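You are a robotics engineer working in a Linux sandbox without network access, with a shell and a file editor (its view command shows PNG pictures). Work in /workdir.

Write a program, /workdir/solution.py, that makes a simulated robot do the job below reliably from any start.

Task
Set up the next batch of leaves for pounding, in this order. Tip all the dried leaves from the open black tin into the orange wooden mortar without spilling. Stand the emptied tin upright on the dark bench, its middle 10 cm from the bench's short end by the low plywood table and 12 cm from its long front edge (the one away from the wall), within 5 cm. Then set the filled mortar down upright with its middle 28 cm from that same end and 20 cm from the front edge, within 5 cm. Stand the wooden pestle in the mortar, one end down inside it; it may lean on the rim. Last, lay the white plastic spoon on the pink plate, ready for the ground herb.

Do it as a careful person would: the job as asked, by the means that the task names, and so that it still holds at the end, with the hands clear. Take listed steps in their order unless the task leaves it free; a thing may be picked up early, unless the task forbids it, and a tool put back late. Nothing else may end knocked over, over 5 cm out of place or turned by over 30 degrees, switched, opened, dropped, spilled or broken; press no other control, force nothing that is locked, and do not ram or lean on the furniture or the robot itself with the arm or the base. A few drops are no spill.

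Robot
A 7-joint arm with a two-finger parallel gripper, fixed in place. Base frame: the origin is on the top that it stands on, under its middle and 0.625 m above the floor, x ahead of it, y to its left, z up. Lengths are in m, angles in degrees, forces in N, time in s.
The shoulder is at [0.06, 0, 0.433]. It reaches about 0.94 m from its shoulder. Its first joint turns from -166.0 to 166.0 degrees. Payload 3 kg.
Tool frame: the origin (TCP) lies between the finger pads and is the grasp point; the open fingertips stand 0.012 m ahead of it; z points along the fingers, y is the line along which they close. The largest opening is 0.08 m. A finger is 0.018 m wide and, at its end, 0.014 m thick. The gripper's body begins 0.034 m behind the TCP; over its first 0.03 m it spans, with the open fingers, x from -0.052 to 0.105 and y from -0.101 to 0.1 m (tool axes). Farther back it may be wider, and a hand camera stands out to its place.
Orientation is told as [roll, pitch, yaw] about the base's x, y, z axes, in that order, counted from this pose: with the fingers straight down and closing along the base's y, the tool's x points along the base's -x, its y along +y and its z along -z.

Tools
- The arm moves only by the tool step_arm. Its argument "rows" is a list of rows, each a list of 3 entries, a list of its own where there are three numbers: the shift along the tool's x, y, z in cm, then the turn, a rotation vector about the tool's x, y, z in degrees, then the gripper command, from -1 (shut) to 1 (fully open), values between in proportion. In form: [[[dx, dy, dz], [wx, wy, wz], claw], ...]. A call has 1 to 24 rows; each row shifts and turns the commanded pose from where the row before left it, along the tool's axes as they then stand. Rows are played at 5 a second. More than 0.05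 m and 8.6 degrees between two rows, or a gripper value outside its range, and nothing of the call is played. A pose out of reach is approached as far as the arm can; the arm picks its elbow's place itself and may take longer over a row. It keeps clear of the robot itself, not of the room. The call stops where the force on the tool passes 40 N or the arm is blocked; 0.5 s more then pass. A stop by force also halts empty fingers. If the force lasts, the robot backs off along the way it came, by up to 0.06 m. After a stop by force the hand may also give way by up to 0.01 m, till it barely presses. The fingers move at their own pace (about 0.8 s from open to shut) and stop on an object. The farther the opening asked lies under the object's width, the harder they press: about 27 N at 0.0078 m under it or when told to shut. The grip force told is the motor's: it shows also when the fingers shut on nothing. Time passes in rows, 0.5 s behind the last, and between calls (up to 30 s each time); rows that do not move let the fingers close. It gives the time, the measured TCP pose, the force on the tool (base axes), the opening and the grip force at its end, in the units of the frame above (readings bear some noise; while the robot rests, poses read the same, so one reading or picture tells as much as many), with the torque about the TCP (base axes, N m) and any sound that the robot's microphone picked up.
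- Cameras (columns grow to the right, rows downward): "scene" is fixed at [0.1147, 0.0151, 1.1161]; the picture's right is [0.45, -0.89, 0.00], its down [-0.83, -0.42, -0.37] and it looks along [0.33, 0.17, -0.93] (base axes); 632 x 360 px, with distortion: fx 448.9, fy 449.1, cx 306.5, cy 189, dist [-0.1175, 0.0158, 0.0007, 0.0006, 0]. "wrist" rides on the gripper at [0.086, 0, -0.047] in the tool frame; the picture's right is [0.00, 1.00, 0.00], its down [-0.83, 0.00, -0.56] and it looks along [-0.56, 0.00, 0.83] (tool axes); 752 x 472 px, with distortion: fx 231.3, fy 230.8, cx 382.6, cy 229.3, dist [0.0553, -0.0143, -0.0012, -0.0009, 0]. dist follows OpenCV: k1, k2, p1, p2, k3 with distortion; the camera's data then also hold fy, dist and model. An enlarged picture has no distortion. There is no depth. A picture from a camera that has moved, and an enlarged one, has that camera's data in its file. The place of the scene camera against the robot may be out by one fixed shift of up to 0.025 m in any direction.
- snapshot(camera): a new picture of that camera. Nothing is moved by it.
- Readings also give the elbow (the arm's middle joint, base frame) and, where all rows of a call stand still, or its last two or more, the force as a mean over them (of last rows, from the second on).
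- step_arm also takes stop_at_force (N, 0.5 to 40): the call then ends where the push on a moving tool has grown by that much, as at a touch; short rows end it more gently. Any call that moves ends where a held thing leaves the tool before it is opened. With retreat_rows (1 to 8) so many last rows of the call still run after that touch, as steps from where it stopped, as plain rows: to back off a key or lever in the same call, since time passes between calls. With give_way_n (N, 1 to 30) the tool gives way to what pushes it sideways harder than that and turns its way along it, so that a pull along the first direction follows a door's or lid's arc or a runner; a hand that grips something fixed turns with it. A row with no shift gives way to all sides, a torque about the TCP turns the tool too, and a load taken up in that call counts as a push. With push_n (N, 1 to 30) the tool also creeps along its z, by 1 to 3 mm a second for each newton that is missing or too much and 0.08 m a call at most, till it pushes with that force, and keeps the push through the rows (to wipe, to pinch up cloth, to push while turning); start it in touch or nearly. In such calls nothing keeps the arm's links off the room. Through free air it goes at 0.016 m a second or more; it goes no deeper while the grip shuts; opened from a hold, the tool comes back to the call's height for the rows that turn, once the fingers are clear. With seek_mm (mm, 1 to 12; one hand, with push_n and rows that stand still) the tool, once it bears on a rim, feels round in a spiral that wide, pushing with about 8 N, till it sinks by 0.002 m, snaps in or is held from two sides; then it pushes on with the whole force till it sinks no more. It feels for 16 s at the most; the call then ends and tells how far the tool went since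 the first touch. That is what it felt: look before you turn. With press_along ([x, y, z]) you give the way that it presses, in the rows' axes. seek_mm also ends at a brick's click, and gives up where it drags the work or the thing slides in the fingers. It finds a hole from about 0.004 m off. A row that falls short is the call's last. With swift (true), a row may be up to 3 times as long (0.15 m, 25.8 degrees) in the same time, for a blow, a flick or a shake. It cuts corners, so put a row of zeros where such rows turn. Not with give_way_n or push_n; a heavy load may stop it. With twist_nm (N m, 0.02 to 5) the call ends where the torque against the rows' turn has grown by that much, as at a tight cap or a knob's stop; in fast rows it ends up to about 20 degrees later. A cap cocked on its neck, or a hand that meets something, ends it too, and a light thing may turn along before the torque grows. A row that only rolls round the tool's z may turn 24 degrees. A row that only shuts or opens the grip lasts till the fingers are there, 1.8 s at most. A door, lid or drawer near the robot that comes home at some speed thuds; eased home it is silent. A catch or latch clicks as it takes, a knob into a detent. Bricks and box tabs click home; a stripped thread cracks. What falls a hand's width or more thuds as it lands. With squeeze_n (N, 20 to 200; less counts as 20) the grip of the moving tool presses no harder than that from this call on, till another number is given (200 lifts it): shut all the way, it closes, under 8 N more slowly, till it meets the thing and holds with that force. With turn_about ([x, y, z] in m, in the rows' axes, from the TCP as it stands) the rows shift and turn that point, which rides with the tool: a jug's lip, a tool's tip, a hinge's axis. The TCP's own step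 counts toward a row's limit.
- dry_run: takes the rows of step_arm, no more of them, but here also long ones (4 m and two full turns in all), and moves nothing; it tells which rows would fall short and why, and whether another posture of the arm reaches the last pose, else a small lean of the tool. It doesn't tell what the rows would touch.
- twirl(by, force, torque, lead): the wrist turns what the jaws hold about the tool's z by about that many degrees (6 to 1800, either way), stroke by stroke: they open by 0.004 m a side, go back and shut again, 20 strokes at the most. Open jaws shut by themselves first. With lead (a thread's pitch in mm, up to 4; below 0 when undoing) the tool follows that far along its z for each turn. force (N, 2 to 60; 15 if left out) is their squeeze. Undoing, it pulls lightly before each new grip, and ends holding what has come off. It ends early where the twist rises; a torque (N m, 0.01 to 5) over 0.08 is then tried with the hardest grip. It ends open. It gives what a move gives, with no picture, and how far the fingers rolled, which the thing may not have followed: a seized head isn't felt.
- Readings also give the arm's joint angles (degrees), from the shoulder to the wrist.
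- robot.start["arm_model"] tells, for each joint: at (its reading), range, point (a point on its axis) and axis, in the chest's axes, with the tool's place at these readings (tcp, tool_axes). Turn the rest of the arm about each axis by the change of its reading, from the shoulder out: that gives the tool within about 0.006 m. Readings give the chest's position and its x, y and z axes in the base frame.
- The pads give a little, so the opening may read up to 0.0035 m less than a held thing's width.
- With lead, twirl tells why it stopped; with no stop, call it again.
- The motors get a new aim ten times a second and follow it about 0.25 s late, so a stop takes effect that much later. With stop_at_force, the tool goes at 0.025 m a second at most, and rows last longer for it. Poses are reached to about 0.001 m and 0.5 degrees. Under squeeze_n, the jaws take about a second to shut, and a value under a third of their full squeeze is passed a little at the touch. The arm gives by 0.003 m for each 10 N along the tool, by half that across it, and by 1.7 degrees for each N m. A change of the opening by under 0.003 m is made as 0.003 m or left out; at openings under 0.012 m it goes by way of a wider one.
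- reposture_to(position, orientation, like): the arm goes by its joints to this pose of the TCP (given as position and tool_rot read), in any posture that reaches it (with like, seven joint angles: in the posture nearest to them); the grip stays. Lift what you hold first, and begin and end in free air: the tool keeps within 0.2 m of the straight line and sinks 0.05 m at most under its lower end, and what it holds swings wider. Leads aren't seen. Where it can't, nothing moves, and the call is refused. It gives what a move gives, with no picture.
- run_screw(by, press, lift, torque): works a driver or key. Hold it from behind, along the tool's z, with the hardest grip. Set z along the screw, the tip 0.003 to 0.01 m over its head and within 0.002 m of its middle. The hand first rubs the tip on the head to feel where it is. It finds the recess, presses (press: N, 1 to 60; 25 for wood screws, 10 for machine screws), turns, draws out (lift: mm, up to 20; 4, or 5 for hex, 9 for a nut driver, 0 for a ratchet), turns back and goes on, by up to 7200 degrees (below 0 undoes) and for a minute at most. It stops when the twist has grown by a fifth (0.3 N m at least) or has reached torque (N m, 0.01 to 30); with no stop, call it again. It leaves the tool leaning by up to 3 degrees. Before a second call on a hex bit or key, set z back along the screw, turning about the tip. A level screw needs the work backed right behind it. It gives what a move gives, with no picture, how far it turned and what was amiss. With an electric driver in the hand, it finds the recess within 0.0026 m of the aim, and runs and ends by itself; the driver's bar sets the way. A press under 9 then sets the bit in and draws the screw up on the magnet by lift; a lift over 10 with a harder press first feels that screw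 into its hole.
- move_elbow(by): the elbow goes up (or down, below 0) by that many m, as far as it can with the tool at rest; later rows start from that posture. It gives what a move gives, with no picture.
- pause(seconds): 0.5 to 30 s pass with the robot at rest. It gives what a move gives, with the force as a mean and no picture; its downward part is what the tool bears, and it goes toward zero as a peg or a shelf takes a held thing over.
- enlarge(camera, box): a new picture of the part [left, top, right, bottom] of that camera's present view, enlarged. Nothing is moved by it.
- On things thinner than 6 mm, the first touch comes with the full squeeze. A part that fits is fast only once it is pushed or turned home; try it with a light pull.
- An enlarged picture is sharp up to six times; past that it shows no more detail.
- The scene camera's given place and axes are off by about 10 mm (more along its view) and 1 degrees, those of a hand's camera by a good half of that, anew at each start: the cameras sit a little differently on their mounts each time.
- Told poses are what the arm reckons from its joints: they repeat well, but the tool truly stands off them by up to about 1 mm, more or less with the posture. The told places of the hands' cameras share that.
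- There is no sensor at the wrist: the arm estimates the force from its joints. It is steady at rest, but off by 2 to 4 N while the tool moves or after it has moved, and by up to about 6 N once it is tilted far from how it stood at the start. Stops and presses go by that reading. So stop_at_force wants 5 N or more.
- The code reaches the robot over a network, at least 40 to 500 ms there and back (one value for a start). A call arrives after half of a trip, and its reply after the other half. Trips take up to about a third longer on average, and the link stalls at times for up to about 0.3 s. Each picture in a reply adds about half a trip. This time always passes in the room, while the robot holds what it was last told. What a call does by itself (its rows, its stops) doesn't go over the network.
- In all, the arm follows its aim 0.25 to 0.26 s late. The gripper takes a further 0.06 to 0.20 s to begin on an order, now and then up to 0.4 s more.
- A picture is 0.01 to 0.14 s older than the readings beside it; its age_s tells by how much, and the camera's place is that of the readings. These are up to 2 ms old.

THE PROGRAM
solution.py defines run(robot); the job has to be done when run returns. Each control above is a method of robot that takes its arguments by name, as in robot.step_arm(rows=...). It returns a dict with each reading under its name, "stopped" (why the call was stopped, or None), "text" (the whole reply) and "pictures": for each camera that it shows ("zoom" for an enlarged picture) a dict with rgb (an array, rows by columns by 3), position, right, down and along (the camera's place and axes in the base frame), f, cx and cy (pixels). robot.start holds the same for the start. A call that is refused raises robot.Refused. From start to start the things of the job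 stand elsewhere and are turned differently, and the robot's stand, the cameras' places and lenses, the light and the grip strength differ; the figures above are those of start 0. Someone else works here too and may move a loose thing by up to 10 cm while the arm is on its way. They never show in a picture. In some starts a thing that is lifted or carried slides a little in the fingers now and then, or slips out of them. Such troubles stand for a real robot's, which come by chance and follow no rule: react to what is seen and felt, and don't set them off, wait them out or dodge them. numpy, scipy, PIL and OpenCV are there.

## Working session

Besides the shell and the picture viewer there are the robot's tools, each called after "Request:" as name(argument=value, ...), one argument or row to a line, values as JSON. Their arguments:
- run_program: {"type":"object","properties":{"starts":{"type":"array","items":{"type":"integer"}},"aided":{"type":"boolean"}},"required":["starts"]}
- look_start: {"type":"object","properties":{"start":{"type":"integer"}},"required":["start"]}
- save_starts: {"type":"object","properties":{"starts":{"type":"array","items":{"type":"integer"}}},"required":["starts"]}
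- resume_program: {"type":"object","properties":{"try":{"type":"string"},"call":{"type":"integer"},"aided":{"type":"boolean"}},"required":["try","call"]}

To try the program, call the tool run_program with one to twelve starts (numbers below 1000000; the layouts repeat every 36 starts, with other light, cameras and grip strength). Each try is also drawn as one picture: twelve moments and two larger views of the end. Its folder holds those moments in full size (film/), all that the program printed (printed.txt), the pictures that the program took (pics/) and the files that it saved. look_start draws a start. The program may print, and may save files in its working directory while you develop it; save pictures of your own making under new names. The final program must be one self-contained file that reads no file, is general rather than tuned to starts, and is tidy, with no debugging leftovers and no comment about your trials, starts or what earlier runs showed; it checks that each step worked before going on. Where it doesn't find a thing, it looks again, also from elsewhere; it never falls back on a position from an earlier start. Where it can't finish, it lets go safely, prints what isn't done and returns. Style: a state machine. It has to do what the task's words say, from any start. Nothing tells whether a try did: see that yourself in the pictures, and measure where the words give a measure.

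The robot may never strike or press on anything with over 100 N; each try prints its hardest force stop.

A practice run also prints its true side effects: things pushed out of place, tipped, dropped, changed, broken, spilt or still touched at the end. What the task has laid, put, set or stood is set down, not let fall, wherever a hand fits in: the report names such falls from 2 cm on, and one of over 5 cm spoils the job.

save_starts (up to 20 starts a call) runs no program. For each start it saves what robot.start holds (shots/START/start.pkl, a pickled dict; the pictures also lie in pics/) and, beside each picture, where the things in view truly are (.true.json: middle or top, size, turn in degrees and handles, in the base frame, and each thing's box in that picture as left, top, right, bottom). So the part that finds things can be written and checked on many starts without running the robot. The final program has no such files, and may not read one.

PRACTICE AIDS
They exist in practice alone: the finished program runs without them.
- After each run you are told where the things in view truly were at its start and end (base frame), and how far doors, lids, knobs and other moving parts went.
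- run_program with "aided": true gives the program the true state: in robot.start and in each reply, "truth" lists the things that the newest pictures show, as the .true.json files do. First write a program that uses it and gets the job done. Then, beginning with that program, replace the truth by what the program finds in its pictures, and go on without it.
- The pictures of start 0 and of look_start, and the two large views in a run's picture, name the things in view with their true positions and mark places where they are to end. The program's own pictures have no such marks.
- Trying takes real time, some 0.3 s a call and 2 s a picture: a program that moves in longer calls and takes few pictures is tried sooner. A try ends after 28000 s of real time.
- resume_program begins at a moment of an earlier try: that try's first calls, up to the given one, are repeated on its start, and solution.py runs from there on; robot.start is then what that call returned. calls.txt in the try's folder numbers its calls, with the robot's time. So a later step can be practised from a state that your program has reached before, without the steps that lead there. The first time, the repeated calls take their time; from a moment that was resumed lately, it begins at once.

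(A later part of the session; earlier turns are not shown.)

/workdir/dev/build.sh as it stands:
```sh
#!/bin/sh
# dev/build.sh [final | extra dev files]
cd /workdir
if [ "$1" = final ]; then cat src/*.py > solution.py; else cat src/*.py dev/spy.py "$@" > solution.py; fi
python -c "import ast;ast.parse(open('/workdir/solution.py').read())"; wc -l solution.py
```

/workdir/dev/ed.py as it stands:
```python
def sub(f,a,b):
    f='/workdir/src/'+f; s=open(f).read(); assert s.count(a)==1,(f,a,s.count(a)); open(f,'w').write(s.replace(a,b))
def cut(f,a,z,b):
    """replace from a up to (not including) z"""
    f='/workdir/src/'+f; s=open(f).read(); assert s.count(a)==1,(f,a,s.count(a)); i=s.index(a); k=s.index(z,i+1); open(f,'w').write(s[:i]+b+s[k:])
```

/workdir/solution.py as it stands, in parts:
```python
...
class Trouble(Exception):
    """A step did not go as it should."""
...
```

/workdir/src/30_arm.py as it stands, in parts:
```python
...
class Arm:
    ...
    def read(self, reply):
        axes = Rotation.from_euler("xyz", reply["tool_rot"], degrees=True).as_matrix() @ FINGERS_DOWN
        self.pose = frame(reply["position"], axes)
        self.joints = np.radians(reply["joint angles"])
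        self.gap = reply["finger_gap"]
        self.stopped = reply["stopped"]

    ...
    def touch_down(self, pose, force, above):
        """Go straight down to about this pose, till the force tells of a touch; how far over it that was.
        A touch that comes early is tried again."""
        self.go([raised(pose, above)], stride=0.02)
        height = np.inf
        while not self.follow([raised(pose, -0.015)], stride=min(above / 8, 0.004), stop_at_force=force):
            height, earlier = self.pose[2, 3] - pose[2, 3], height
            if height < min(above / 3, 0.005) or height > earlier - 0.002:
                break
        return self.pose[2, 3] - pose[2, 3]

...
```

```bash
cd /workdir; cat src/40_view.py src/50_find.py src/55_scout.py
```

```text
# ---------------------------------------------------------------- the hand camera

Calibration = namedtuple("Calibration", "mount cast", defaults=(np.eye(4), 1.0))


class View:
    """A picture of the hand camera, with its told place and its colours corrected.
    Blinds are balls that hide what is behind them."""

    def __init__(self, picture, calibration, blinds):
        axes = Rotation.from_matrix(np.transpose([picture["right"], picture["down"], picture["along"]]))
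        self.told = frame(picture["position"], axes.as_matrix())
        self.pose = self.told @ calibration.mount
        self.picture, self.calibration, self.blinds = picture, calibration, blinds
        self.rgb = cv2.GaussianBlur((picture["rgb"] / calibration.cast).astype(np.float32), (0, 0), 0.6)

    def past(self, balls):
        """The same view, with what lies behind these balls hidden too."""
        return View(self.picture, self.calibration, np.vstack([self.blinds, balls]))

    def project(self, points):
        """Columns and rows of the points; far outside the picture where they can't be seen."""
        lens = self.picture
        k1, k2, p1, p2, k3 = lens["dist"]
        sight = points - self.pose[:3, 3]
        x, y, z = np.moveaxis(sight @ self.pose[:3, :3], -1, 0)
        x, y = x / np.maximum(z, 1e-6), y / np.maximum(z, 1e-6)
        r2 = x * x + y * y
        bulge = 1 + r2 * (k1 + r2 * (k2 + r2 * k3))
        columns = lens["cx"] + lens["f"] * (x * bulge + 2 * p1 * x * y + p2 * (r2 + 2 * x * x))
        rows = lens["cy"] + lens["fy"] * (y * bulge + 2 * p2 * x * y + p1 * (r2 + 2 * y * y))
        middles = self.blinds[:, :3] - self.pose[:3, 3]
        grazing = np.sqrt(np.maximum(np.sum(middles ** 2, 1) - self.blinds[:, 3] ** 2, 0))
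        depths = np.linalg.norm(sight, axis=-1, keepdims=True)
        hidden = ((sight @ middles.T > grazing * depths) & (depths > grazing)).any(-1)
        return np.where((r2 < 3) & ~hidden, [columns, rows], -9).astype(np.float32)

    def colours(self, points):
        """The colours at a table of points, NaN where they can't be seen."""
        return cv2.remap(self.rgb, *self.project(points), cv2.INTER_LINEAR, borderValue=(np.nan,) * 3)


def level_grid(corner, size, step):
    """Points of a level square: rows run along y, columns along x."""
    x, y = np.meshgrid(np.arange(0, size, step), np.arange(0, size, step))
    return corner + np.stack([x, y, 0 * x], -1)


def landmarks(view):
    """Rays (camera's axes) and descriptors of features, taken from the picture as if it looked straight down."""
    corner, step = np.array([-1.5, -1.5, -1.0]), 1 / 300
    grey = view.colours(view.pose[:3, 3] + level_grid(corner, 3, step)).mean(-1)
    seen = cv2.erode(np.isfinite(grey).astype(np.uint8), np.ones((15, 15)))
    grey = np.sqrt(255 * np.nan_to_num(grey, nan=80)).astype(np.uint8)
    finder = cv2.SIFT_create(contrastThreshold=0.012, enable_precise_upscale=True)
    points, descriptors = finder.detectAndCompute(grey, seen)
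    rays = corner + step * np.array([[*point.pt, 0] for point in points])
    return unit(rays) @ view.pose[:3, :3], descriptors


def colour_cast(views):
    """By the white body of the hand, which shows along each picture's lower edge."""
    whites = np.array([np.median(view.picture["rgb"][-12:], (0, 1)) + 1 for view in views])
    return np.median(whites / whites.mean(1, keepdims=True), 0)


def calibrate(views):
    """The camera's calibration, and the height at which most features lie, from those that views share."""
    marks = [landmarks(view) for view in views]
    pairs, rays = [], []
    for a, b in combinations(range(len(views)), 2):
        for best, second in cv2.BFMatcher().knnMatch(marks[a][1], marks[b][1], k=2):
            if best.distance < 0.75 * second.distance:
                pairs.append((a, b))
                rays.append((marks[a][0][best.queryIdx], marks[b][0][best.trainIdx]))
    if len(views) < 4 or len(pairs) < 150:
        raise Trouble("the views share too few features to calibrate the camera")
    told, rays = np.array([view.told for view in views])[np.array(pairs)], np.array(rays)

    def mount(values):
        return frame(values[:3], Rotation.from_rotvec(values[3:]).as_matrix())

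    def sights(values):
        poses = told @ mount(values)
        first, second = np.einsum("nkij,nkj->kni", poses[..., :3, :3], rays)
        return poses[:, 0, :3, 3], poses[:, 1, :3, 3] - poses[:, 0, :3, 3], first, second

    def misses(values):
        _, base, first, second = sights(values)
        normals = np.cross(base, first), np.cross(base, second)
        return np.sum(normals[0] * second, 1) / np.sqrt(np.sum(normals[0] ** 2 + normals[1] ** 2, 1))

    values = np.zeros(6)
    for spread in (0.02, 0.008, 0.004, 0.002, 0.001):
        kept = np.abs(misses(values)) < 4 * spread
        values = least_squares(lambda trial: np.r_[misses(trial)[kept], 0.05 * trial], values,
                               loss="cauchy", f_scale=spread, x_scale=0.01).x
    origins, base, first, second = (part[kept] for part in sights(values))
    across = np.cross(first, second)
    heights = origins[:, 2] + first[:, 2] * np.sum(np.cross(base, second) * across, 1) / np.sum(across ** 2, 1)
    near = np.abs(heights[:, None] - heights) < 0.004
    level = near[np.argmax(near.sum(1))]
    return Calibration(mount(values), colour_cast(views)), np.median(heights[level])


# ---------------------------------------------------------------- finding things by their outlines

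def brightness(rgb):
    return np.log(rgb.mean(-1) + 10)


def darkness(rgb):
    return -brightness(rgb)


def whiteness(rgb):
    return np.log(rgb.min(-1) + 10)


def warmth(rgb):
    return (rgb[..., 0] - rgb[..., 2]) / (rgb.sum(-1) + 30)


def coolness(rgb):
    return -warmth(rgb)


class Outline:
    """Points on a thing's edges, in its frame, with the normals along which a tone falls off, and the fall
    that counts as faint. A thin outline is a line from which the tone falls off to both sides."""

    def __init__(self, points, normals, tone, faint, thin=False):
        self.points, self.normals, self.tone, self.faint, self.thin = points, normals, tone, faint, thin
        self.reach = np.linalg.norm(points[:, :2], axis=1).max()

    def contrast(self, inner, middle, outer):
        """From -1 to 1: how clearly the tones across an edge are as they should be."""
        fall = middle - np.maximum(inner, outer) if self.thin else inner - outer
        return fall / (np.abs(fall) + self.faint)

    def support(self, views, poses, width=0.002):
        """For each pose, the mean contrast along the outline; less where most of it is out of sight."""
        lines = [placed(poses, self.points + side * width * self.normals) for side in (-1, 0, 1)]
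        contrasts = np.hstack([self.contrast(*(self.tone(view.colours(line)) for line in lines)) for view in views])
        return np.nansum(contrasts, 1) / np.maximum(np.isfinite(contrasts).sum(1), len(self.points) / 2)

    def settle(self, views, pose):
        """The best pose nearby, and its support."""
        for step in (0.004, 0.002, 0.001, 0.0005, 0.0002):
            moves = np.array([upright([x, y, 0], np.degrees(spin / self.reach))
                              for x, y, spin in product((0, -step, step), repeat=3)])
            for _ in range(8):
                best = np.argmax(self.support(views, pose @ moves, max(step, 0.002)))
                pose = pose @ moves[best]
                if best == 0:
                    break
        return pose, self.support(views, pose[None])[0]

    def search(self, views, middle, size, yaws, step=0.002):
        """The best upright pose of a level outline within a level square, and its support."""
        grid = level_grid(middle + [-size / 2, -size / 2, self.points[0, 2]], size, step)
        cells, margin = len(grid), int(self.reach / step) + 2
        maps = np.zeros((24, cells + 2 * margin, cells + 2 * margin), np.float32)
        for view in views:
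            tones = self.tone(view.colours(grid))
            for k, way in enumerate(range(0, 360, 15)):
                inner, outer = (cv2.warpAffine(tones, np.c_[np.eye(2), side * heading(way)[:2]], tones.shape,
                                               borderValue=np.nan) for side in (1.5, -1.5))
                contrast = np.nan_to_num(self.contrast(inner, tones, outer))
                maps[k, margin:-margin, margin:-margin] += cv2.dilate(contrast, np.ones((2, 2)))
        guesses = []
        for yaw in yaws:
            spin = turn(UP, yaw).T
            total = np.zeros((cells, cells), np.float32)
            for (x, y, _), normal in zip(np.rint(self.points @ spin / step).astype(int) + margin, self.normals @ spin):
                total += maps[round(bearing(normal) / 15) % 24, y:y + cells, x:x + cells]
            guesses.append((total.max(), upright([*grid.reshape(-1, 3)[total.argmax(), :2], middle[2]], yaw)))
        guesses.sort(key=lambda guess: -guess[0])
        return max((self.settle(views, pose) for _, pose in guesses[:3]), key=lambda found: found[1])


def contour(corners, height, spacing, closed=True):
    """Evenly spaced points along a level line, and the normals to its right."""
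    corners = np.array([*corners, corners[0]] if closed else corners, float)
    lengths = np.r_[0, np.cumsum(np.linalg.norm(np.diff(corners, axis=0), axis=1))]
    marks = np.linspace(0, lengths[-1], int(lengths[-1] / spacing) + 1)
    ends = np.stack([np.interp(marks, lengths, corners[:, k]) for k in (0, 1)] + [np.full(len(marks), height)], 1)
    return (ends[1:] + ends[:-1]) / 2, unit(np.cross(np.diff(ends, axis=0), UP))


def edge(first, last, height, spacing):
    return contour([first, last], height, spacing, closed=False)


def squircle(half, power=2.0):
    """Corners, anticlockwise, of a circle, or with a higher power of a rounded square."""
    ways = np.array([heading(way)[:2] for way in range(0, 360, 3)])
    return half * ways / np.linalg.norm(ways, power, axis=1, keepdims=True)


def mirrored(*profile):
    """Corners, anticlockwise, of a shape with these half widths along its x."""
    return [(x, -half) for x, half in profile] + [(x, half) for x, half in profile[::-1]]


def joined(*contours):
    return (np.vstack(part) for part in zip(*contours))


def tin_face(across, heights):
    """Points on the side of the tin that faces its -x."""
    across, heights = np.broadcast_arrays(across, heights)
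    return np.stack([-(TIN_HALF ** 6 - across ** 6) ** (1 / 6), across, heights], -1)


def black_band(low, high, bead):
    """Contours of a black band round the tin, seen from its side: both ends, and the edge along a bright bead."""
    ends = [(tin_face(side * 0.0358, np.linspace(low, high, 6)), np.tile(side * LEFT, (6, 1))) for side in (-1, 1)]
    return *ends, (tin_face(np.linspace(-0.033, 0.033, 10), bead), np.tile(np.sign(bead - low) * UP, (10, 1)))


BENCH_CORNER = Outline(*contour([(0.5, 0), (0, 0), (0, -0.26)], 0.0, 0.008, closed=False), darkness, 0.15)
TIN_RIM = Outline(*contour(squircle(0.0366, 6), TIN_HEIGHT, 0.004), brightness, 0.1, thin=True)
TIN_SIDE = Outline(*joined(*black_band(0.006, 0.011, 0.005), *black_band(0.087, 0.091, 0.0925)), darkness, 0.15)
FALLEN_TIN = Outline(*joined(edge((0.0565, -0.026), (0.0565, 0.026), 0.071, 0.006),
                             edge((0.0355, 0.028), (0.0355, -0.028), 0.074, 0.004),
                             edge((0.038, -0.035), (0.055, -0.035), 0.063, 0.002),
                             edge((0.055, 0.035), (0.038, 0.035), 0.063, 0.002),
                             edge((-0.0525, -0.028), (-0.0525, 0.028), 0.074, 0.005),
                             edge((-0.0565, 0.028), (-0.0565, -0.028), 0.074, 0.005)), brightness, 0.2)
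MORTAR_RIM = Outline(*joined(contour(squircle(MORTAR_RADIUS + 0.001), MORTAR_HEIGHT - 0.002, 0.007),
                             contour(squircle(MORTAR_MOUTH)[::-1], MORTAR_HEIGHT - 0.001, 0.006)), warmth, 0.06)
PESTLE = Outline(*contour(mirrored((-0.099, 0.004), (-0.096, 0.012), (-0.088, 0.017), (-0.06, 0.0175), (0.0, 0.0158),
                                   (0.088, 0.0155), (0.096, 0.012), (0.099, 0.004)), 0.0, 0.005), warmth, 0.1)
PESTLE_TOP = Outline(*contour(squircle(0.0168), 0.0, 0.003), warmth, 0.1)
SPOON = Outline(*contour(mirrored((-0.0675, 0.0024), (0.0, 0.004), (0.012, 0.0055), (0.025, 0.012), (0.036, 0.0158),
                                  (0.046, 0.0168), (0.058, 0.0142), (0.066, 0.008), (0.0685, 0.002)), 0.004, 0.004),
                whiteness, 0.15)
SPOON_ON_PINK = Outline(SPOON.points, SPOON.normals, coolness, 0.02)
PLATE = Outline(*contour(squircle(PLATE_RADIUS, 2.7), PLATE_HEIGHT, 0.008), warmth, 0.04)

# How each thing may show: its outline, the support that counts, the turns to try, the outline's height over
# the bench, and the thing's frame in the outline's.
Look = namedtuple("Look", "outline least yaws rest inside", defaults=(0.0, np.eye(4)))
ON_ITS_SIDE = frame([-TIN_HEIGHT / 2, 0, TIN_HALF], turn(LEFT, 90))
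LAID_SPOON = Look(SPOON_ON_PINK, 0.55, range(0, 360, 5), PLATE_FLOOR)
LOOKS = {
    "tin": [Look(TIN_RIM, 0.28, range(0, 90, 6)), Look(FALLEN_TIN, 0.57, range(0, 360, 5), inside=ON_ITS_SIDE)],
    "mortar": [Look(MORTAR_RIM, 0.3, [0])],
    "pestle": [Look(PESTLE, 0.48, range(0, 360, 4), PESTLE_RADIUS)],
    "spoon": [Look(SPOON, 0.62, range(0, 360, 5)), LAID_SPOON],
    "plate": [Look(PLATE, 0.47, range(0, 90, 10))],
}


def leafy_points(view, middle, radius):
    """The points of a level disc, 2 mm apart, at which leaves show."""
    points = level_grid(middle - [radius, radius, 0], 2 * radius, 0.002)
    red, green, blue = np.moveaxis(view.colours(points), -1, 0)
    leafy = (green - blue > 0.07 * (red + green + blue + 30)) & (green > 0.8 * red)
    return points[leafy & (np.linalg.norm(points - middle, axis=-1) < radius)]


def facing(view, middle, along):
    """A frame at this point, with its x along that way and its z toward the camera."""
    across = unit(np.cross(view.pose[:3, 3] - middle, along))
    return frame(middle, np.c_[along, across, np.cross(along, across)])


def pestle_on(foot, toward, lean):
    """The pestle with its thick end at this point, leaning from the vertical toward a bearing."""
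    return frame(foot, turn(UP, toward) @ turn(LEFT, lean - 90)) @ frame(PESTLE_HALF * AHEAD)


def standing_pestle(view, mortar):
    """The pose of the pestle if it shows standing in the mortar, else None."""
    def pose(x, y, toward, lean):
        return pestle_on(placed(mortar, MORTAR_FLOOR * UP) + turn(UP, toward) @ [x, y, 0], toward, lean)

    def ranked(stances, width):
        poses = [pose(*stance) for stance in stances]
        supports = PESTLE.support([view], np.array([facing(view, each[:3, 3], each[:3, 0]) for each in poses]), width)
        return stances[np.argmax(supports)], supports.max()

    stances = np.array(list(product((-0.015, 0.0, 0.015), (-0.01, 0.0, 0.01), range(0, 360, 6), range(6, 37, 5))))
    stance, support = ranked(stances, 0.005)
    for scale in (1, 1, 0.5, 0.5):
        nudges = scale * np.array(list(product((0, -1, 1), repeat=4))) * [0.004, 0.003, 2.5, 2.0]
        stance, support = ranked(stance + nudges, 0.003)
    return pose(*stance) if support > 0.38 else None


def slid(grip, x, z, degrees):
    """A grip after the thing has slid between the pads and turned on them."""
    return grip @ frame([x, 0, z], turn(LEFT, degrees))


def follow_pestle(view, tool, grip):
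    """The hand's grip on the pestle as it is now, by where its thin end shows."""
    grips = [shifted(slid(grip, 0, 0, spin), along * AHEAD)
             for spin, along in product(range(-40, 41, 2), np.arange(-0.01, 0.035, 0.002))]
    tops = placed(tool @ np.linalg.inv(grips), np.array([[PESTLE_HALF - 0.015, 0, 0]]))[:, 0]
    supports = PESTLE_TOP.support([view], np.array([facing(view, top, tool[:3, 1]) for top in tops]), 0.001)
    return grips[np.argmax(supports)] if supports.max() > 0.35 else grip


def tin_print(view, tin, blur):
    """The pattern on the tin's near side, freed of the lighting."""
    points = tin_face(np.arange(-0.03, 0.03, 0.0006), np.arange(0.0, 0.097, 0.0006)[:, None])
    tones = np.nan_to_num(brightness(view.colours(placed(tin, points))), nan=4.0)
    pattern = (cv2.GaussianBlur(tones, (0, 0), blur) - cv2.GaussianBlur(tones, (0, 0), 2 * blur)).ravel()
    return pattern / (np.abs(pattern) + 0.15)


def follow_tin(view, tool, grip, first_view, first_place):
    """The hand's grip on the tin as it is now, by how its print has moved since it was gripped."""
    def seen(trial, blur):
        return tin_print(view, tool @ np.linalg.inv(trial), blur)

    wanted = tin_print(first_view, first_place, 4)
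    trials = [slid(grip, *amounts) for amounts in product(0.004 * np.arange(-3, 4), (-0.005, 0, 0.005), (-8, 0, 8))]
    best = max(trials, key=lambda trial: np.corrcoef(seen(trial, 4), wanted)[0, 1])
    nudges = np.diag([0.0003, 0.0003, 0.3])
    for blur in (4, 2, 1.2):
        wanted = tin_print(first_view, first_place, blur)
        for _ in range(6):
            now = seen(best, blur)
            weights = 1 / np.hypot(0.15, wanted - now)
            rates = np.array([seen(slid(best, *nudge), blur) - seen(slid(best, *-nudge), blur) for nudge in nudges]) / 2
            best = slid(best, *np.linalg.lstsq((rates * weights).T, (wanted - now) * weights, rcond=None)[0] @ nudges)
    return best if np.corrcoef(now, wanted)[0, 1] > 0.35 else grip


# ---------------------------------------------------------------- looking about

# Hand poses (position, yaw, lean) that show the bench ahead of the robot from many sides.
SURVEY = [([0.47, 0.22, 0.52], 0, -10), ([0.50, 0.28, 0.44], 90, -34), ([0.56, 0.14, 0.42], 170, -10),
          ([0.50, 0.10, 0.42], 90, 15), ([0.50, 0.30, 0.44], -60, -10), ([0.56, 0.22, 0.42], 0, -55),
          ([0.36, 0.40, 0.44], 0, -20), ([0.62, 0.34, 0.44], 40, 0)]
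WHOLE_BENCH, NEARBY, LOOK_HEIGHT = 0.9, 0.44, 0.34


def camera_at(point, pose):
    """The tool turned as in this pose, with the hand camera at the point."""
    return shifted(pose, point - placed(pose, CAMERA))


class Scout:
    """Takes the hand camera to where it can see, and enters what it finds in the room."""

    def __init__(self, robot, arm, pilot, room):
        self.robot, self.arm, self.pilot, self.room = robot, arm, pilot, room
        self.calibration = Calibration()
        self.view = None

    def look(self):
        picture = self.robot.snapshot(camera="wrist")["pictures"]["wrist"]
        self.view = View(picture, self.calibration, placed_balls(self.arm.pose, finger_balls(self.arm.gap)))
        return self.view

    def look_from(self, poses):
        """A view from the best of the poses; None if the arm has no way to any."""
        routes = [Route({"look": [pose]}, angle(self.arm.pose, pose) / 900) for pose in poses]
        try:
            self.pilot.begin(self.pilot.choose(routes, self.room))
        except NoRoute:
            return None
        return self.look()

    def look_down(self, point):
        camera = [*point[:2], self.room.bench[2, 3] + LOOK_HEIGHT]
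        return self.look_from([camera_at(camera, tool_pose(ORIGIN, yaw, -20)) for yaw in range(-90, 181, 30)])

    def look_around(self):
        """Views from the survey's poses, as far as they can be taken; after trouble from a little aside."""
        for position, yaw, lean in SURVEY:
            aside = 0.1 * self.pilot.variety * self.pilot.chance.uniform([-1, -1, 0], 1)
            view = self.look_from([tool_pose(position + aside, yaw, lean)])
            if view is not None:
                yield view

    def survey(self):
        """Calibrate the camera, then find the bench and roughly where the things are."""
        views = list(self.look_around())
        self.calibration, height = calibrate(views)
        views = [View(view.picture, self.calibration, view.blinds) for view in views]
        middle = np.array([0.3, 0.5, height - CLOTH])
        bench, support = BENCH_CORNER.search(views, middle, 1.2, range(-30, 31), 0.003)
        if support < 0.35:
            raise Trouble("the bench's corner was not found")
        self.room.bench = bench
        for name in LOOKS:
            place = self.search(LOOKS[name], views)
            if place is not None:
                self.room.places[name] = place
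        for name in LOOKS:
            if name not in self.room.places:
                self.locate(name)

    def search(self, looks, views, near=None):
        """The pose of a thing in the views, near a pose or anywhere on the bench; None if it doesn't show."""
        middle = placed(self.room.bench, [0.35, -0.39, 0]) if near is None else near[:3, 3]
        for look in looks:
            place, support = look.outline.search(views, np.array([*middle[:2], self.room.bench[2, 3] + look.rest]),
                                                 WHOLE_BENCH if near is None else NEARBY, look.yaws)
            if support > look.least:
                return place @ look.inside
        return None

    def guesses(self, name):
        """Where a thing may be: where it was last, then wherever it shows from the survey's poses."""
        if name in self.room.places:
            yield self.room.places[name]
        for view in self.look_around():
            place = self.search(LOOKS[name], [view])
            if place is not None:
                yield place

    def locate(self, name):
        """Find a thing and measure it from straight above."""
        for guess in self.guesses(name):
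            for _ in range(3):
                view = self.look_down(guess[:3, 3])
                place = None if view is None else self.search(LOOKS[name], [view], guess)
                if place is None:
                    break
                self.room.places[name] = place
                if distance(place, guess) < 0.03:
                    return place
                guess = place
        raise Trouble(f"the {name} was not found")

    def pestle_in(self, mortar):
        """The pestle's pose if it stands in the mortar, by the last view or else by views from aside."""
        pestle = standing_pestle(self.view, mortar)
        for way in (180, 270):
            if pestle is None and self.look_down(mortar[:3, 3] + 0.07 * heading(way)) is not None:
                pestle = standing_pestle(self.view, mortar)
        return pestle

    def glance(self, name):
        """Bring a thing's place up to date, from the last view if it shows there."""
        place = self.search(LOOKS[name], [self.view], self.room.places.get(name))
        self.room.places[name] = self.locate(name) if place is None else place

    def still_there(self, name):
        """Whether a new view shows the thing where it was measured."""
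        view, place = self.look(), self.room.places[name]
        if name == "tin" and is_upright(place) and view.pose[2, 3] < place[2, 3] + TIN_HEIGHT:
            return TIN_SIDE.support([view], place[None])[0] > 0.42
        for look in LOOKS[name]:
            expected = place @ np.linalg.inv(look.inside)
            seen, support = look.outline.settle([view], expected)
            unturned = name == "mortar" or angle(seen, expected) < 8
            if support > 0.8 * look.least and distance(seen, expected) < 0.008 and unturned:
                return True
        return False
```

```bash
cd /workdir; cat src/60_moves.py
```

```text
# ---------------------------------------------------------------- grips and routes

# How each thing is handled: the opening, the widths that the shut fingers may read, how far back along
# the fingers they start, the heights over that from which they look again, and the touch that sets it down (N).
Handling = namedtuple("Handling", "opening widths standoff heights touch")
HANDLING = {
    "tin": Handling(0.08, (0.068, 0.078), 0.06, (0.14, 0.0), 6),
    "mortar": Handling(0.05, (0.007, 0.021), 0.0, (0.135, 0.055), 10),
    "pestle": Handling(0.06, (0.025, 0.039), 0.0, (0.16, 0.06), 8),
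    "spoon": Handling(0.045, (0.002, 0.038), 0.0, (0.15, 0.05), 5),
}

# A way to take a thing: its place, the tool's pose in its frame when gripping and when carrying, a handicap.
Hold = namedtuple("Hold", "place grip carried handicap")

POURING_GRIP = tool_pose([0.018 - TIN_HALF, 0, TIN_HEIGHT - 0.028], lean=60)
STEEP_GRIPS = [tool_pose([0, 0, TIN_HEIGHT - 0.024], lean=lean) for lean in (0, 20)]
TIN_LIP = np.array([0.0332, -0.0332, TIN_HEIGHT])
MORTAR_SAG = 4.5
PESTLE_LEAN = 17.0
OVER_THINGS, OVER_PESTLE = 0.14, 0.24


def pouring_holds(tin):
    return [Hold(tin @ upright(ORIGIN, side), POURING_GRIP, POURING_GRIP, 0.0) for side in range(0, 360, 90)]


def tin_holds(tin):
    """From the side or from above; a tin that has fallen over, from the side that is up."""
    if not is_upright(tin):
        return [Hold(tin, grip, grip, 0.3 * number)
                for number, grip in enumerate((POURING_GRIP, POURING_GRIP @ upright(ORIGIN, 180)))]
    return pouring_holds(tin) + [Hold(tin @ upright(ORIGIN, side), grip, grip, 0.3 * number)
                                 for side, (number, grip) in product(range(0, 360, 90), enumerate(STEEP_GRIPS))]


def mortar_holds(mortar):
    """By the wall; in carrying, the hand leans against the sag."""
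    holds = []
    for way, side in product(range(0, 360, 30), (90, -90)):
        grip = tool_pose([0.055, 0, MORTAR_HEIGHT - 0.028], side)
        holds.append(Hold(mortar @ upright(ORIGIN, way), grip, turned(grip, LEFT, MORTAR_SAG, grip[:3, 3]), 0.0))
    return holds


def pestle_holds(pestle):
    """Near one end, the thin one if it can be, with the camera on that side."""
    holds = []
    for end, slant in product((0, 180), (20, 10)):
        grip = tool_pose([0.043, 0, 0], 180, slant)
        holds.append(Hold(pestle @ upright(ORIGIN, end), grip, grip, end / 300 + (20 - slant) / 50))
    return holds


def middle_holds(pestle):
    """Anywhere about the pestle's middle, only to move it."""
    holds = []
    for along, side, lean in product((0.0, -0.03, 0.03), (0, 180), (0, 20, -20, 40)):
        grip = tool_pose([along, 0, 0], side, lean)
        holds.append(Hold(pestle, grip, grip, 5 * abs(along) + abs(lean) / 120))
    return holds


def spoon_holds(spoon):
    """With the fingertips on what it lies on; best at the neck, with the fingers straight down."""
    holds = []
    for (along, handicap), side, lean in product(((0.0, 0.0), (-0.022, 0.1), (-0.045, 0.25), (0.042, 0.35)),
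                                                 (0, 180), (0, 15, -15, 30, -30, 45)):
        height = 0.012 * np.cos(np.radians(lean)) + 0.007 * abs(np.sin(np.radians(lean)))
        grip = tool_pose([along, 0, height], side, lean)
        holds.append(Hold(spoon, grip, grip, handicap + abs(lean) / 120))
    return holds


def roomiest(options, gaps, count):
    """The few options (each ends in its handicap) that do best, given how much room they leave the hand."""
    ranks = np.minimum(gaps / 0.017, 1) - [option[-1] for option in options]
    return [options[k] for k in np.argsort(-ranks)[:count]]


def choose_spots(room, names):
    """Where to stand the named things: as near their goals as keeps them off the spoon and the pestle and
    leaves room to take the spoon later. Also tells whether there is such room."""
    shifts = np.array([ORIGIN] + [reach * heading(way) for reach in (0.01, 0.02, 0.028) for way in range(0, 360, 30)])
    holds = spoon_holds(room.places["spoon"])
    hands = placed(np.array([hold.place @ hold.grip for hold in holds]), np.vstack([HAND, FINGERS])[:, :3])
    lying = np.vstack([placed_balls(room.places[name], BODIES[name]) for name in ("spoon", "pestle")
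                       if name in room.places and abs(room.places[name][2, 0]) < 0.5])
    spots, gaps = [], []
    for name, radius in (("tin", TIN_REACH), ("mortar", MORTAR_RADIUS)):
        spots.append(placed(room.bench, GOALS[name] + shifts) if name in names else room.places[name][None, :3, 3])
        gaps.append(np.array([np.minimum(
            (from_post(hands, spot, radius, TIN_HEIGHT) - np.r_[HAND[:, 3], FINGERS[:, 3] - 0.005]).min(1),
            (from_post(lying[:, :3], spot, radius, TIN_HEIGHT) - lying[:, 3]).min() + 0.006) for spot in spots[-1]]))
    gap = np.minimum(gaps[0][:, None], gaps[1][None])
    costs = [np.sum(shifts[:len(places)] ** 2, 1) / 0.04 ** 2 for places in spots]
    ranks = np.minimum(gap, 0.02) / 0.012 - [hold.handicap for hold in holds] - np.add.outer(*costs)[..., None]
    tin, mortar, hold = np.unravel_index(np.argmax(ranks), ranks.shape)
    return {"tin": spots[0][tin], "mortar": spots[1][mortar]}, gap[tin, mortar, hold] > 0.006


def plate_places(plate, heap):
    """Places for the spoon, with their handicaps: on the plate's flat middle, and off the herb that lies there."""
    places = []
    for x, y, yaw in product(np.arange(-3, 4) * 0.013, np.arange(-3, 4) * 0.013, range(0, 360, 30)):
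        place = plate @ upright([x, y, PLATE_FLOOR], yaw)
        balls = placed_balls(place, BODIES["spoon"])
        overhang = (np.linalg.norm(balls[:, :2] - plate[:2, 3], axis=1) + balls[:, 3]).max() - PLATE_FLAT
        off_heap = np.linalg.norm(heap[:, None, :2] - balls[:, :2], axis=-1).min(initial=1.0)
        places.append((place, 4 * np.hypot(x, y) + 50 * max(overhang, 0) + 30 * max(0.034 - off_heap, 0)))
    return sorted(places, key=lambda option: option[1])[:48]


def spare_places(room):
    """Places for the spoon on the front of the bench, beyond both goals, with their handicaps."""
    places = [room.bench @ upright([x, y, 0], yaw)
              for x, y, yaw in product((0.46, 0.52), (-0.09, -0.15, -0.21), range(0, 360, 45))]
    gaps = room.from_things(placed(np.array(places), BODIES["spoon"][:, :3])).min(1)
    return [(place, 0.0) for place, gap in zip(places, gaps) if gap > 0.04]


def handy_tin_places(room):
    """Places on the front of the bench, short of its goal, where the tin turns a face to the pouring hand."""
    spots = placed(room.bench, [[x, y, 0] for x, y in product((0.2, 0.26, 0.32, 0.38), (-0.08, -0.14, -0.2))])
    others = [place[:3, 3] for name, place in room.places.items() if name != "tin"]
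    gaps = np.linalg.norm(spots[:, None] - others, axis=-1).min(1)
    return [(upright(spot, bearing(spot - TRUNK) + 75 + side), 5 * max(0.24 - gap, 0))
            for spot, gap in zip(spots, gaps) if gap > 0.135 for side in range(0, 360, 90)]


def handy_pestle_places(room):
    """Places for the pestle, along the middle of the bench, with their handicaps."""
    places = [room.bench @ upright([x, y, PESTLE_RADIUS], yaw)
              for x, y, yaw in product((0.16, 0.22, 0.28, 0.34), (-0.41, -0.37), (0, 180))]
    others = [place[:3, 3] for name, place in room.places.items() if name != "pestle"]
    lying = placed(np.array(places), BODIES["pestle"][:, :3])
    gaps = np.linalg.norm(lying[:, :, None] - others, axis=-1).min((1, 2))
    return [(place, 5 * max(0.2 - gap, 0)) for place, gap in zip(places, gaps) if gap > 0.1]


def mortar_lift(room, spot):
    """The least height at which the mortar passes over what is in its way, even if it slides in the fingers."""
    way = placed(np.array(between(room.places["mortar"], upright(spot), 12)), BODIES["mortar"][:, :3])
    return next((height for height in (0.05, 0.08)
                 if room.without("mortar").from_things(way + (height - 0.025) * UP).min() > 0.03), 0.16)


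def pick_routes(handling, holds, height, onward):
    """Routes that look down on a thing, take it by one of the holds, lift it, and go on as onward(start, grip) does."""
    routes = []
    for hold in holds:
        grasp, lifted = hold.place @ hold.grip, raised(hold.place @ hold.carried, height)
        high, low = (raised(backed(grasp, handling.standoff), each) for each in handling.heights)
        high = high @ frame(ORIGIN, turn(LEFT, max(np.degrees(np.arcsin(-grasp[2, 0])) - 20, 0)))
        legs = {"look": [high], "approach": between(high, low, 4), "enter": [grasp], "lift": between(grasp, lifted, 3)}
        routes += [Route({**legs, **later.legs}, hold.handicap + later.handicap, hold)
                   for later in onward(lifted, hold.carried)]
    return routes


def risen(start, pose):
    """The start, lifted to the height of the pose if it is lower."""
    return raised(start, max(pose[2, 3] - start[2, 3], 0))


def carry_routes(start, grip, places, height, standoff):
    """Routes that carry a thing at this height to one of the places, set it down and leave it."""
    routes = []
    for place, handicap in places:
        goal = place @ grip
        above, clear = raised(goal, height), backed(goal, standoff)
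        routes += [Route({"carry": [risen(start, above), *swing], "lower": between(above, goal, 3),
                          "leave": [clear, *between(clear, raised(clear, 0.13), 2)]}, handicap, place)
                   for swing in swings(risen(start, above), above)]
    return routes


def pouring(mortar, toward, tilt):
    """The tin's pose when it is tilted over a corner, with that lip just short of the mortar's middle."""
    axes = turn(UP, toward + 45) @ turn(heading(45), tilt)
    lift = np.interp(tilt, [0, 30, 60, 90, 130, 150], [0.143, 0.12, 0.068, 0.013, 0.011, 0.015])
    lip = placed(mortar, (MORTAR_HEIGHT + lift) * UP) - 0.02 * heading(toward)
    return frame(lip - axes @ TIN_LIP, axes)


def pour_routes(start, grip, mortar):
    """Routes that bring the tin over the mortar, tilt it till the mortar shows beside it, and tip it out."""
    routes = []
    for toward in range(45, 196, 15):
        poses = [pouring(mortar, toward, tilt) @ grip for tilt in (0, 18, 36, 55, 70, 86, 102, 118, 134, 150)]
        routes += [Route({"carry": [risen(start, poses[0]), *swing, *poses[1:4]], "tip": poses[4:]}, 0.0, toward)
                   for swing in swings(risen(start, poses[0]), poses[0])]
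    return routes


def pestle_routes(start, grip, mortar, spoon):
    """Routes that bring the camera over the mortar, lower the pestle into it and lean it away from the spoon."""
    floor = placed(mortar, MORTAR_FLOOR * UP)
    routes = []
    for toward in range(0, 360, 20):
        look = camera_at(floor + 0.33 * UP, pestle_on(floor, toward, 40) @ grip)
        down, leaning = (pestle_on(floor, toward, lean) @ grip for lean in (0, PESTLE_LEAN))
        over, clear = raised(down, OVER_THINGS - MORTAR_FLOOR), backed(leaning, 0.07)
        handicap = 0.5 * max(heading(toward) @ unit(spoon[:3, 3] - mortar[:3, 3]) + 0.3, 0)
        routes += [Route({"carry": [start, *swing], "upend": between(look, over, 3), "lower": between(over, down, 2),
                          "leave": [leaning, clear, raised(clear, 0.1)]}, handicap, toward)
                   for swing in swings(start, look, 14)]
    return routes
```

```bash
cd /workdir; cat src/70_job.py
```

```text
# ---------------------------------------------------------------- the job

STEPS = {
    "leaves": "tip the leaves into the mortar",
    "tin": "stand the tin at its place",
    "mortar": "set the mortar at its place",
    "pestle": "stand the pestle in the mortar",
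    "spoon": "lay the spoon on the plate",
}
MOST_TROUBLES, MOST_FETCHES = 8, 3


class Load:
    """The thing in the hand: how it was taken, the view of it then, its grip now and the height to carry it at."""

    def __init__(self, name, hold, view, height):
        self.name, self.hold, self.view, self.height = name, hold, view, height
        self.grip = hold.carried
        self.troubles = 0


class Job:
    """The state machine. Each state is a method that returns the next state, or None at the end."""

    def __init__(self, robot):
        self.robot = robot
        self.room = Room()
        self.arm = Arm(robot)
        self.pilot = Pilot(self.arm, Kinematics(robot.start), self.room)
        self.scout = Scout(robot, self.arm, self.pilot, self.room)
        self.load = None
        self.spots, self.plate_places, self.doubts = {}, [], []
        self.step, self.done, self.troubles = None, set(), Counter()
        self.fetches, self.poured = Counter(), False
        self.interrupted = None

    def run(self):
        state = self.choose_step
        while state is not None:
            try:
                state = state()
            except (Trouble, self.robot.Refused) as trouble:
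                print(f"{state.__name__}: {trouble}")
                state = self.after_trouble(state)
        missing = [words for step, words in STEPS.items() if step not in self.done]
        print("Not done: " + "; ".join(missing) if missing else "The job is done.")

    def after_trouble(self, state):
        """A slip says little against the way a step was tried, so it counts less than other troubles."""
        slipped = self.load is not None and not self.holding()
        self.troubles[self.step] += 0.4 if slipped else 1
        self.pilot.variety = np.clip(0.2 * (self.troubles[self.step] - 1), 0, 0.6)
        if state == self.give_up:
            return None
        if self.troubles[self.step] > MOST_TROUBLES:
            return self.give_up
        if state != self.recover:
            self.interrupted = state
        return self.recover

    # ------------------------------------------------ states: order and recovery

    def choose_step(self):
        if self.room.bench is None:
            return self.survey
        self.step = next((step for step in STEPS if step not in self.done), None)
        return {"leaves": self.take_tin, "tin": self.take_tin, "mortar": self.take_mortar,
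                "pestle": self.take_pestle, "spoon": self.take_spoon, None: self.review}[self.step]

    def survey(self):
        self.scout.survey()
        return self.choose_step

    def review(self):
        """See that what was set down earlier still holds."""
        self.check_tin()
        self.check_pestle()
        return None

    def recover(self):
        """With a thing still in the hand, try once more, then put it back. With none, get clear and look again."""
        if self.load is not None:
            self.arm.set_gap(0)
            if self.holding():
                self.load.troubles += 1
                resumable = self.pour, self.stand_tin, self.set_mortar, self.stand_pestle, self.lay_spoon
                return self.interrupted if self.interrupted in resumable and self.load.troubles < 3 else self.put_back
            self.room.places[self.load.name] = upright([*self.load_pose()[:2, 3], self.load.hold.place[2, 3]])
            self.load = None
        elif self.arm.claw == -1:
            self.arm.set_gap(min(self.arm.gap + 0.03, 0.08))
        self.pilot.back_off()
        return self.check_pestle if self.interrupted == self.stand_pestle else self.choose_step

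    def put_back(self):
        place = self.load.hold.place
        self.set_down(self.carry([(place @ upright(ORIGIN, yaw), abs(yaw) / 60) for yaw in (0, -15, 15)]))
        return self.choose_step

    def give_up(self):
        """Let go of what is held where it has something under it, and get clear."""
        if self.load is not None and self.holding():
            try:
                self.put_back()
            except (Trouble, self.robot.Refused):
                floor = raised(self.arm.pose, self.room.bench[2, 3] - self.arm.pose[2, 3])
                self.arm.follow([floor], stride=0.004, stop_at_force=8)
        self.arm.set_gap(0.08)
        self.pilot.back_off()
        return None

    # ------------------------------------------------ states: the tin

    def take_tin(self):
        mortar = self.scout.locate("mortar")
        if not self.find_spots("tin", "mortar"):
            return self.put_spoon_aside
        tin = self.scout.locate("tin")
        if not self.shows_leaves(tin):
            if self.at_goal("tin"):
                return self.check_tin
            self.pick_up("tin", self.plan_to("tin", tin_holds(tin), self.spot_places("tin"), OVER_THINGS))
            return self.stand_tin
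        plan = self.plan("tin", pouring_holds(tin), OVER_THINGS, partial(pour_routes, mortar=mortar))
        if self.awkward("tin", plan):
            return self.fetch_tin
        self.pick_up("tin", plan)
        return self.pour

    def fetch_tin(self):
        """The arm can't pour with any hold on the tin as it stands, so stand it where it can."""
        self.fetch("tin", tin_holds(self.room.places["tin"]), handy_tin_places(self.room), OVER_THINGS)
        return self.take_tin

    def pour(self):
        toward = self.bring_to_mortar(pour_routes).choice

        def tilt(angles, twist):
            mortar = self.room.places["mortar"]
            self.arm.go([pouring(mortar, toward, each) @ self.load.grip for each in angles], twist=twist)

        tilt(range(55, 96, 5), 5)
        self.watch_load()
        tilt(range(95, 151, 5), 2.2)
        if self.poured:
            tilt([138, 150] * 3, 6)
        self.poured = True
        self.robot.pause(seconds=1.0)
        tilt(range(145, -1, -5), 7)
        self.watch_load()
        return self.stand_tin

    def stand_tin(self):
        self.set_down(self.carry(self.spot_places("tin")))
        return self.check_tin

    def shows_leaves(self, tin):
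        return is_upright(tin) and len(leafy_points(self.scout.view, tin[:3, 3], 0.05)) > 4

    def check_tin(self):
        if self.shows_leaves(self.scout.locate("tin")):
            self.done -= {"leaves", "tin"}
            raise Trouble("there are leaves in the tin")
        self.check_goal("tin")
        return self.choose_step if "leaves" in self.done else self.check_leaves

    def check_leaves(self):
        mortar = self.scout.locate("mortar")
        if len(leafy_points(self.scout.view, placed(mortar, 0.04 * UP), 0.022)) < 100:
            raise Trouble("the leaves are not in the mortar")
        self.done.add("leaves")
        return self.choose_step

    # ------------------------------------------------ states: the mortar

    def take_mortar(self):
        mortar = self.scout.locate("mortar")
        if not self.find_spots("mortar"):
            return self.put_spoon_aside
        height = mortar_lift(self.room, self.spots["mortar"])
        self.pick_up("mortar", self.plan_to("mortar", mortar_holds(mortar), self.spot_places("mortar"), height))
        return self.set_mortar

    def set_mortar(self):
        self.set_down(self.carry(self.spot_places("mortar")))
        return self.check_mortar

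    def check_mortar(self):
        self.scout.locate("mortar")
        self.check_goal("mortar")
        return self.choose_step

    # ------------------------------------------------ states: the pestle

    def take_pestle(self):
        holds, places = pestle_holds(self.scout.locate("pestle")), self.room.places
        onward = partial(pestle_routes, mortar=places["mortar"], spoon=places["spoon"])
        plan = self.plan("pestle", holds, 0.17, onward)
        if self.awkward("pestle", plan):
            return self.fetch_pestle
        self.pick_up("pestle", plan)
        return self.stand_pestle

    def fetch_pestle(self):
        """The hand can't get at an end of the pestle as it lies, so lay it where it can."""
        holds = self.roomy_holds("pestle", middle_holds(self.room.places["pestle"]))
        self.fetch("pestle", holds, handy_pestle_places(self.room), OVER_THINGS + 0.02)
        return self.take_pestle

    def stand_pestle(self):
        route = self.bring_to_mortar(partial(pestle_routes, spoon=self.room.places["spoon"]))
        self.check_goal("mortar")
        toward, floor = route.choice, placed(self.room.places["mortar"], MORTAR_FLOOR * UP)
        self.arm.go(route.legs["upend"])
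        self.watch_load()
        down = pestle_on(floor, toward, 0) @ self.load.grip
        if self.arm.touch_down(down, HANDLING["pestle"].touch, OVER_THINGS - MORTAR_FLOOR) > 0.05:
            self.arm.go([raised(down, OVER_THINGS)])
            raise Trouble("the pestle did not go into the mortar")
        self.check_hold()
        foot = placed(self.load_pose(), -PESTLE_HALF * AHEAD)
        leaning = turned(raised(self.arm.pose, 0.002), heading(toward + 90), PESTLE_LEAN, foot)
        self.arm.follow([leaning], stride=0.005, twist=2, stop_at_force=6)
        self.let_go(pestle_on(floor, toward, PESTLE_LEAN + 5), 0.08, 0.07)
        return self.check_pestle

    def check_pestle(self):
        self.done.discard("pestle")
        pestle = self.scout.pestle_in(self.scout.locate("mortar"))
        if pestle is not None:
            self.room.places["pestle"] = pestle
            self.done.add("pestle")
        self.check_goal("mortar")
        if pestle is None:
            raise Trouble("the pestle is not in the mortar")
        return self.choose_step

    # ------------------------------------------------ states: the spoon

    def find_plate(self):
        plate = self.scout.locate("plate")
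        self.plate_places = plate_places(plate, leafy_points(self.scout.view, placed(plate, 0.01 * UP), PLATE_FLAT))

    def put_spoon_aside(self):
        holds = self.roomy_holds("spoon", spoon_holds(self.scout.locate("spoon")))
        self.fetch("spoon", holds, spare_places(self.room), OVER_PESTLE)
        return self.choose_step

    def take_spoon(self):
        self.find_plate()
        holds = self.roomy_holds("spoon", spoon_holds(self.scout.locate("spoon")))
        self.pick_up("spoon", self.plan_to("spoon", holds, self.plate_places, OVER_PESTLE))
        return self.lay_spoon

    def lay_spoon(self):
        if self.load.troubles:
            self.find_plate()
        route = self.carry(self.plate_places)
        self.check_unmoved("plate")
        self.set_down(route)
        return self.check_spoon

    def check_spoon(self):
        plate = self.scout.locate("plate")
        spoon = self.scout.search([LAID_SPOON], [self.scout.view], plate)
        if spoon is None or distance(spoon, plate) > 0.055:
            raise Trouble("the spoon is not on the plate")
        self.done.add("spoon")
        return self.choose_step

    # ------------------------------------------------ what the states share

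    def find_spots(self, *names):
        """Choose the spots for the named things. False if the spoon should first be put out of their way."""
        self.scout.glance("spoon")
        self.spots, roomy = choose_spots(self.room, names)
        return roomy or self.fetches["spoon"] >= 2 or "spoon" in self.done

    def spot_places(self, name):
        return [(upright(self.spots[name], yaw), 0.0) for yaw in range(0, 360, 20 if name == "tin" else 30)]

    def at_goal(self, name):
        """A thing has to be set down well within the tolerance, and then to stay within it."""
        place, allowed = self.room.places[name], GOAL_TOLERANCE - (0 if name in self.done else 0.008)
        return is_upright(place) and distance(place, self.room.bench @ frame(GOALS[name])) < allowed

    def check_goal(self, name):
        if not self.at_goal(name):
            self.done.discard(name)
            raise Trouble(f"the {name} does not stand at its place")
        self.done.add(name)

    def check_unmoved(self, name):
        """See in a new view that the thing is at its place, unless that doubt was raised before and unfounded."""
        place, height = self.room.places[name], self.arm.pose[2, 3]
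        unfounded = any(distance(place, old) < 0.004 and abs(height - then) < 0.02 for old, then in self.doubts)
        if not (unfounded or self.scout.still_there(name)):
            self.doubts.append((place, height))
            raise Trouble(f"the {name} is not where it was")

    def roomy_holds(self, name, holds):
        """Those of the holds that leave the hand most room on its way down."""
        grasps, room = np.array([hold.place @ hold.grip for hold in holds]), self.room.without(name)
        gaps = [room.hand_gap(frame(height * UP) @ grasps) for height in np.arange(0, 0.25, 0.04)]
        return roomiest(holds, np.min(gaps, 0), 10)

    def routes_to(self, start, grip, name, places, height):
        """Routes that carry a thing from a start to those of the places that leave the hand most room."""
        gaps = self.room.without(name).hand_gap(np.array([place @ grip for place, _ in places]).reshape(-1, 4, 4))
        return carry_routes(start, grip, roomiest(places, gaps, 18), height, HANDLING[name].standoff)

    def plan(self, name, holds, height, onward):
        """The plan that takes a thing by the hold that suits its onward routes best."""
        return self.pilot.choose(pick_routes(HANDLING[name], holds, height, onward), self.room.without(name))

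    def plan_to(self, name, holds, places, height):
        return self.plan(name, holds, height, partial(self.routes_to, name=name, places=places, height=height))

    def awkward(self, name, plan):
        """Whether a thing had better be fetched to a handier place first."""
        return self.fetches[name] < MOST_FETCHES and plan.mark <= (0 if self.fetches[name] else 0.25)

    def fetch(self, name, holds, places, height):
        self.fetches[name] += 1
        self.pick_up(name, self.plan_to(name, holds, places, height))
        self.set_down(self.carry(places))

    def pick_up(self, name, plan):
        """Take a thing as planned, watching it on the way there."""
        handling, arm = HANDLING[name], self.arm
        legs, _, hold = self.pilot.begin(plan)
        self.room.places[name], grasp = hold.place, legs["enter"][0]
        arm.set_gap(handling.opening)
        self.check_unmoved(name)
        arm.go(legs["approach"], stride=0.005, stop_at_force=12)
        self.check_unmoved(name)
        arm.go([raised(grasp, 0.004) if name == "spoon" else grasp], stride=0.005, stop_at_force=12)
        if name == "spoon":
            arm.touch_down(grasp, handling.touch, 0.004)
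            arm.go([raised(arm.pose, 0.001)])
        arm.set_gap(0)
        if not handling.widths[0] < arm.gap < handling.widths[1]:
            raise Trouble(f"the fingers did not close on the {name}")
        height = legs["lift"][-1][2, 3] - grasp[2, 3]
        self.load = Load(name, hold, self.scout.look() if name == "tin" else None, height)
        del self.room.places[name]
        arm.go(legs["lift"], stride=0.018)
        self.check_hold()

    def holding(self):
        return self.arm.gap > HANDLING[self.load.name].widths[0] / 2

    def check_hold(self):
        if not self.holding():
            raise Trouble(f"the {self.load.name} has left the fingers")

    def load_pose(self):
        return self.arm.pose @ np.linalg.inv(self.load.grip)

    def watch_load(self):
        """See that the load is still held, and how it has slid in the fingers."""
        self.check_hold()
        load = self.load
        if load.name == "tin":
            load.grip = follow_tin(self.scout.look(), self.arm.pose, load.grip, load.view, load.hold.place)
        elif load.name == "pestle" and self.load_pose()[2, 0] > 0.5:
            load.grip = follow_pestle(self.scout.look(), self.arm.pose, load.hold.grip)

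    def bring_to_mortar(self, routes):
        """Carry the load to where the mortar shows, until it shows where it is expected; the route from there."""
        last = self.room.places["mortar"]
        aims = [last] + [shifted(last, 0.09 * heading(way)) for way in (45, 135, 225, 315)]
        for _ in range(8):
            if not aims:
                break
            aim = aims.pop(0)
            route = self.pilot.onward(routes(self.arm.pose, self.load.grip, aim), self.room)
            self.arm.go(route.legs["carry"], twist=6)
            self.watch_load()
            view = self.scout.view.past(placed_balls(self.load_pose(), BODIES[self.load.name]))
            seen = self.scout.search(LOOKS["mortar"], [view], last)
            if seen is not None:
                if distance(seen, aim) < 0.009:
                    self.room.places["mortar"] = aim
                    return route
                self.room.places["mortar"] = seen
                aims.insert(0, seen)
        raise Trouble("the mortar does not show")

    def carry(self, places):
        """Carry the load to over the best of the places; the route from there."""
        load = self.load
        route = self.pilot.onward(self.routes_to(self.arm.pose, load.grip, load.name, places, load.height), self.room)
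        self.arm.go(route.legs["carry"], stride=0.025)
        self.watch_load()
        return route

    def set_down(self, route):
        handling = HANDLING[self.load.name]
        if self.arm.touch_down(route.choice @ self.load.grip, handling.touch, 0.048) > 0.045:
            raise Trouble(f"there is something under the {self.load.name}")
        self.check_hold()
        if self.load.name == "spoon":
            self.arm.go([raised(self.arm.pose, 0.0015)])
        self.let_go(route.choice, min(self.arm.gap + 0.026, 0.08), handling.standoff)

    def let_go(self, place, opening, standoff):
        self.arm.set_gap(opening)
        self.room.places[self.load.name], self.load = place, None
        clear = backed(self.arm.pose, standoff)
        self.arm.go([clear, raised(clear, 0.11)], stride=0.02)


def run(robot):
    Job(robot).run()
```

```bash
cd /workdir; ls; grep -rhoi "stopped[^|]\{0,120\}" --include=printed.txt . | sed 's/[0-9.]\+/N/g' | sort | uniq -c | sort -rn | head -20; grep -rh "left the tool" --include=*.txt . | head -8
```

```text
dev
pics
runs
shots
solution.py
src
start0
     15 stopped: stopped in row N: the held thing left the tool; the commanded pose is now the measured one
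     14 stopped: the held thing left the tool (dev)
      2 stopped in row N: the force on the tool changed by as much as was asked; the commanded pose now lies on the row's line, as far 
      2 stopped in row N: the force on the tool changed by as much as was asked; the commanded pose now lies on the row's line, as far
      1 stopped: {selfNstopped}")
      1 stopped: stopped in row N: the arm was blocked (forearm on something outside); the commanded pose is now the measured one
      1 stopped': None, 'text': 'would fall short: row N (row N: the arm is stretched; short by N m and N degrees; no clear postu
      1 stopped': None, 'text': 'every row is in reach', 'every row is in reach': '', 'truth': [{'name': 'dried leaf tin', 'centre': [N
      1 stopped', 'text', 'taken', 'truth', 'pictures'])
      1 stopped', 'text', 'clock', 'position', 'tool_rot', 'wrist_force', 'torque', 'finger_gap', 'grasp_force', 'joint angles', 'elbow
      1 stopped in row N: the arm was blocked (forearm on something outside); the commanded pose is now the measured one
   #129 take_spoon.pick_up step15 t264 p[0.4358, 0.3006, 0.2227] F[0.4, -2.6, -3.5] gap 0.0000/24 q[23, 10, 16, 146, 30, 17, 102] stopped in row 6: the held thing left the tool; the commanded pose is now the measured one
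take_spoon: the arm was stopped: stopped in row 6: the held thing left the tool; the commanded pose is now the measured one
take_spoon: the arm was stopped: stopped in row 6: the held thing left the tool; the commanded pose is now the measured one
   #53 stand_tin.carry step16 t114 p[0.3772, 0.4508, 0.3484] F[0.6, -1.8, -3.0] gap 0.0000/11 q[38, 25, 1, 104, 48, 93, -138] heard: thud | stopped in row 16: the held thing left the tool; the commanded pose is now the measured one
stand_tin: the arm was stopped: stopped in row 16: the held thing left the tool; the commanded pose is now the measured one
stand_tin: the arm was stopped: stopped in row 16: the held thing left the tool; the commanded pose is now the measured one
stand_tin: the arm was stopped: the held thing left the tool (dev)
stand_pestle: the arm was stopped: the held thing left the tool (dev)
```

```bash
cd /workdir; python - <<'EOF'
exec(open('dev/ed.py').read())
sub('30_arm.py','''stop_at_force=force):
            height, earlier''','''stop_at_force=force):
            if "left the tool" in self.stopped:
                raise Trouble(f"the arm was stopped: {self.stopped}")
            height, earlier''')
EOF
dev/build.sh final; python -m pyflakes solution.py 2>&1 | head; awk 'length>120' solution.py | wc -l; grep -n -i "truth\|open(\|pickle\|dev\b\|trial\b\|start [0-9]" solution.py | head -20; cp solution.py dev/solution_v2.py
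```

```text
1556 solution.py
python3.13: No module named pyflakes
0
568:        values = least_squares(lambda trial: np.r_[misses(trial)[kept], 0.05 * trial], values,
789:    def seen(trial, blur):
790:        return tin_print(view, tool @ np.linalg.inv(trial), blur)
794:    best = max(trials, key=lambda trial: np.corrcoef(seen(trial, 4), wanted)[0, 1])
```

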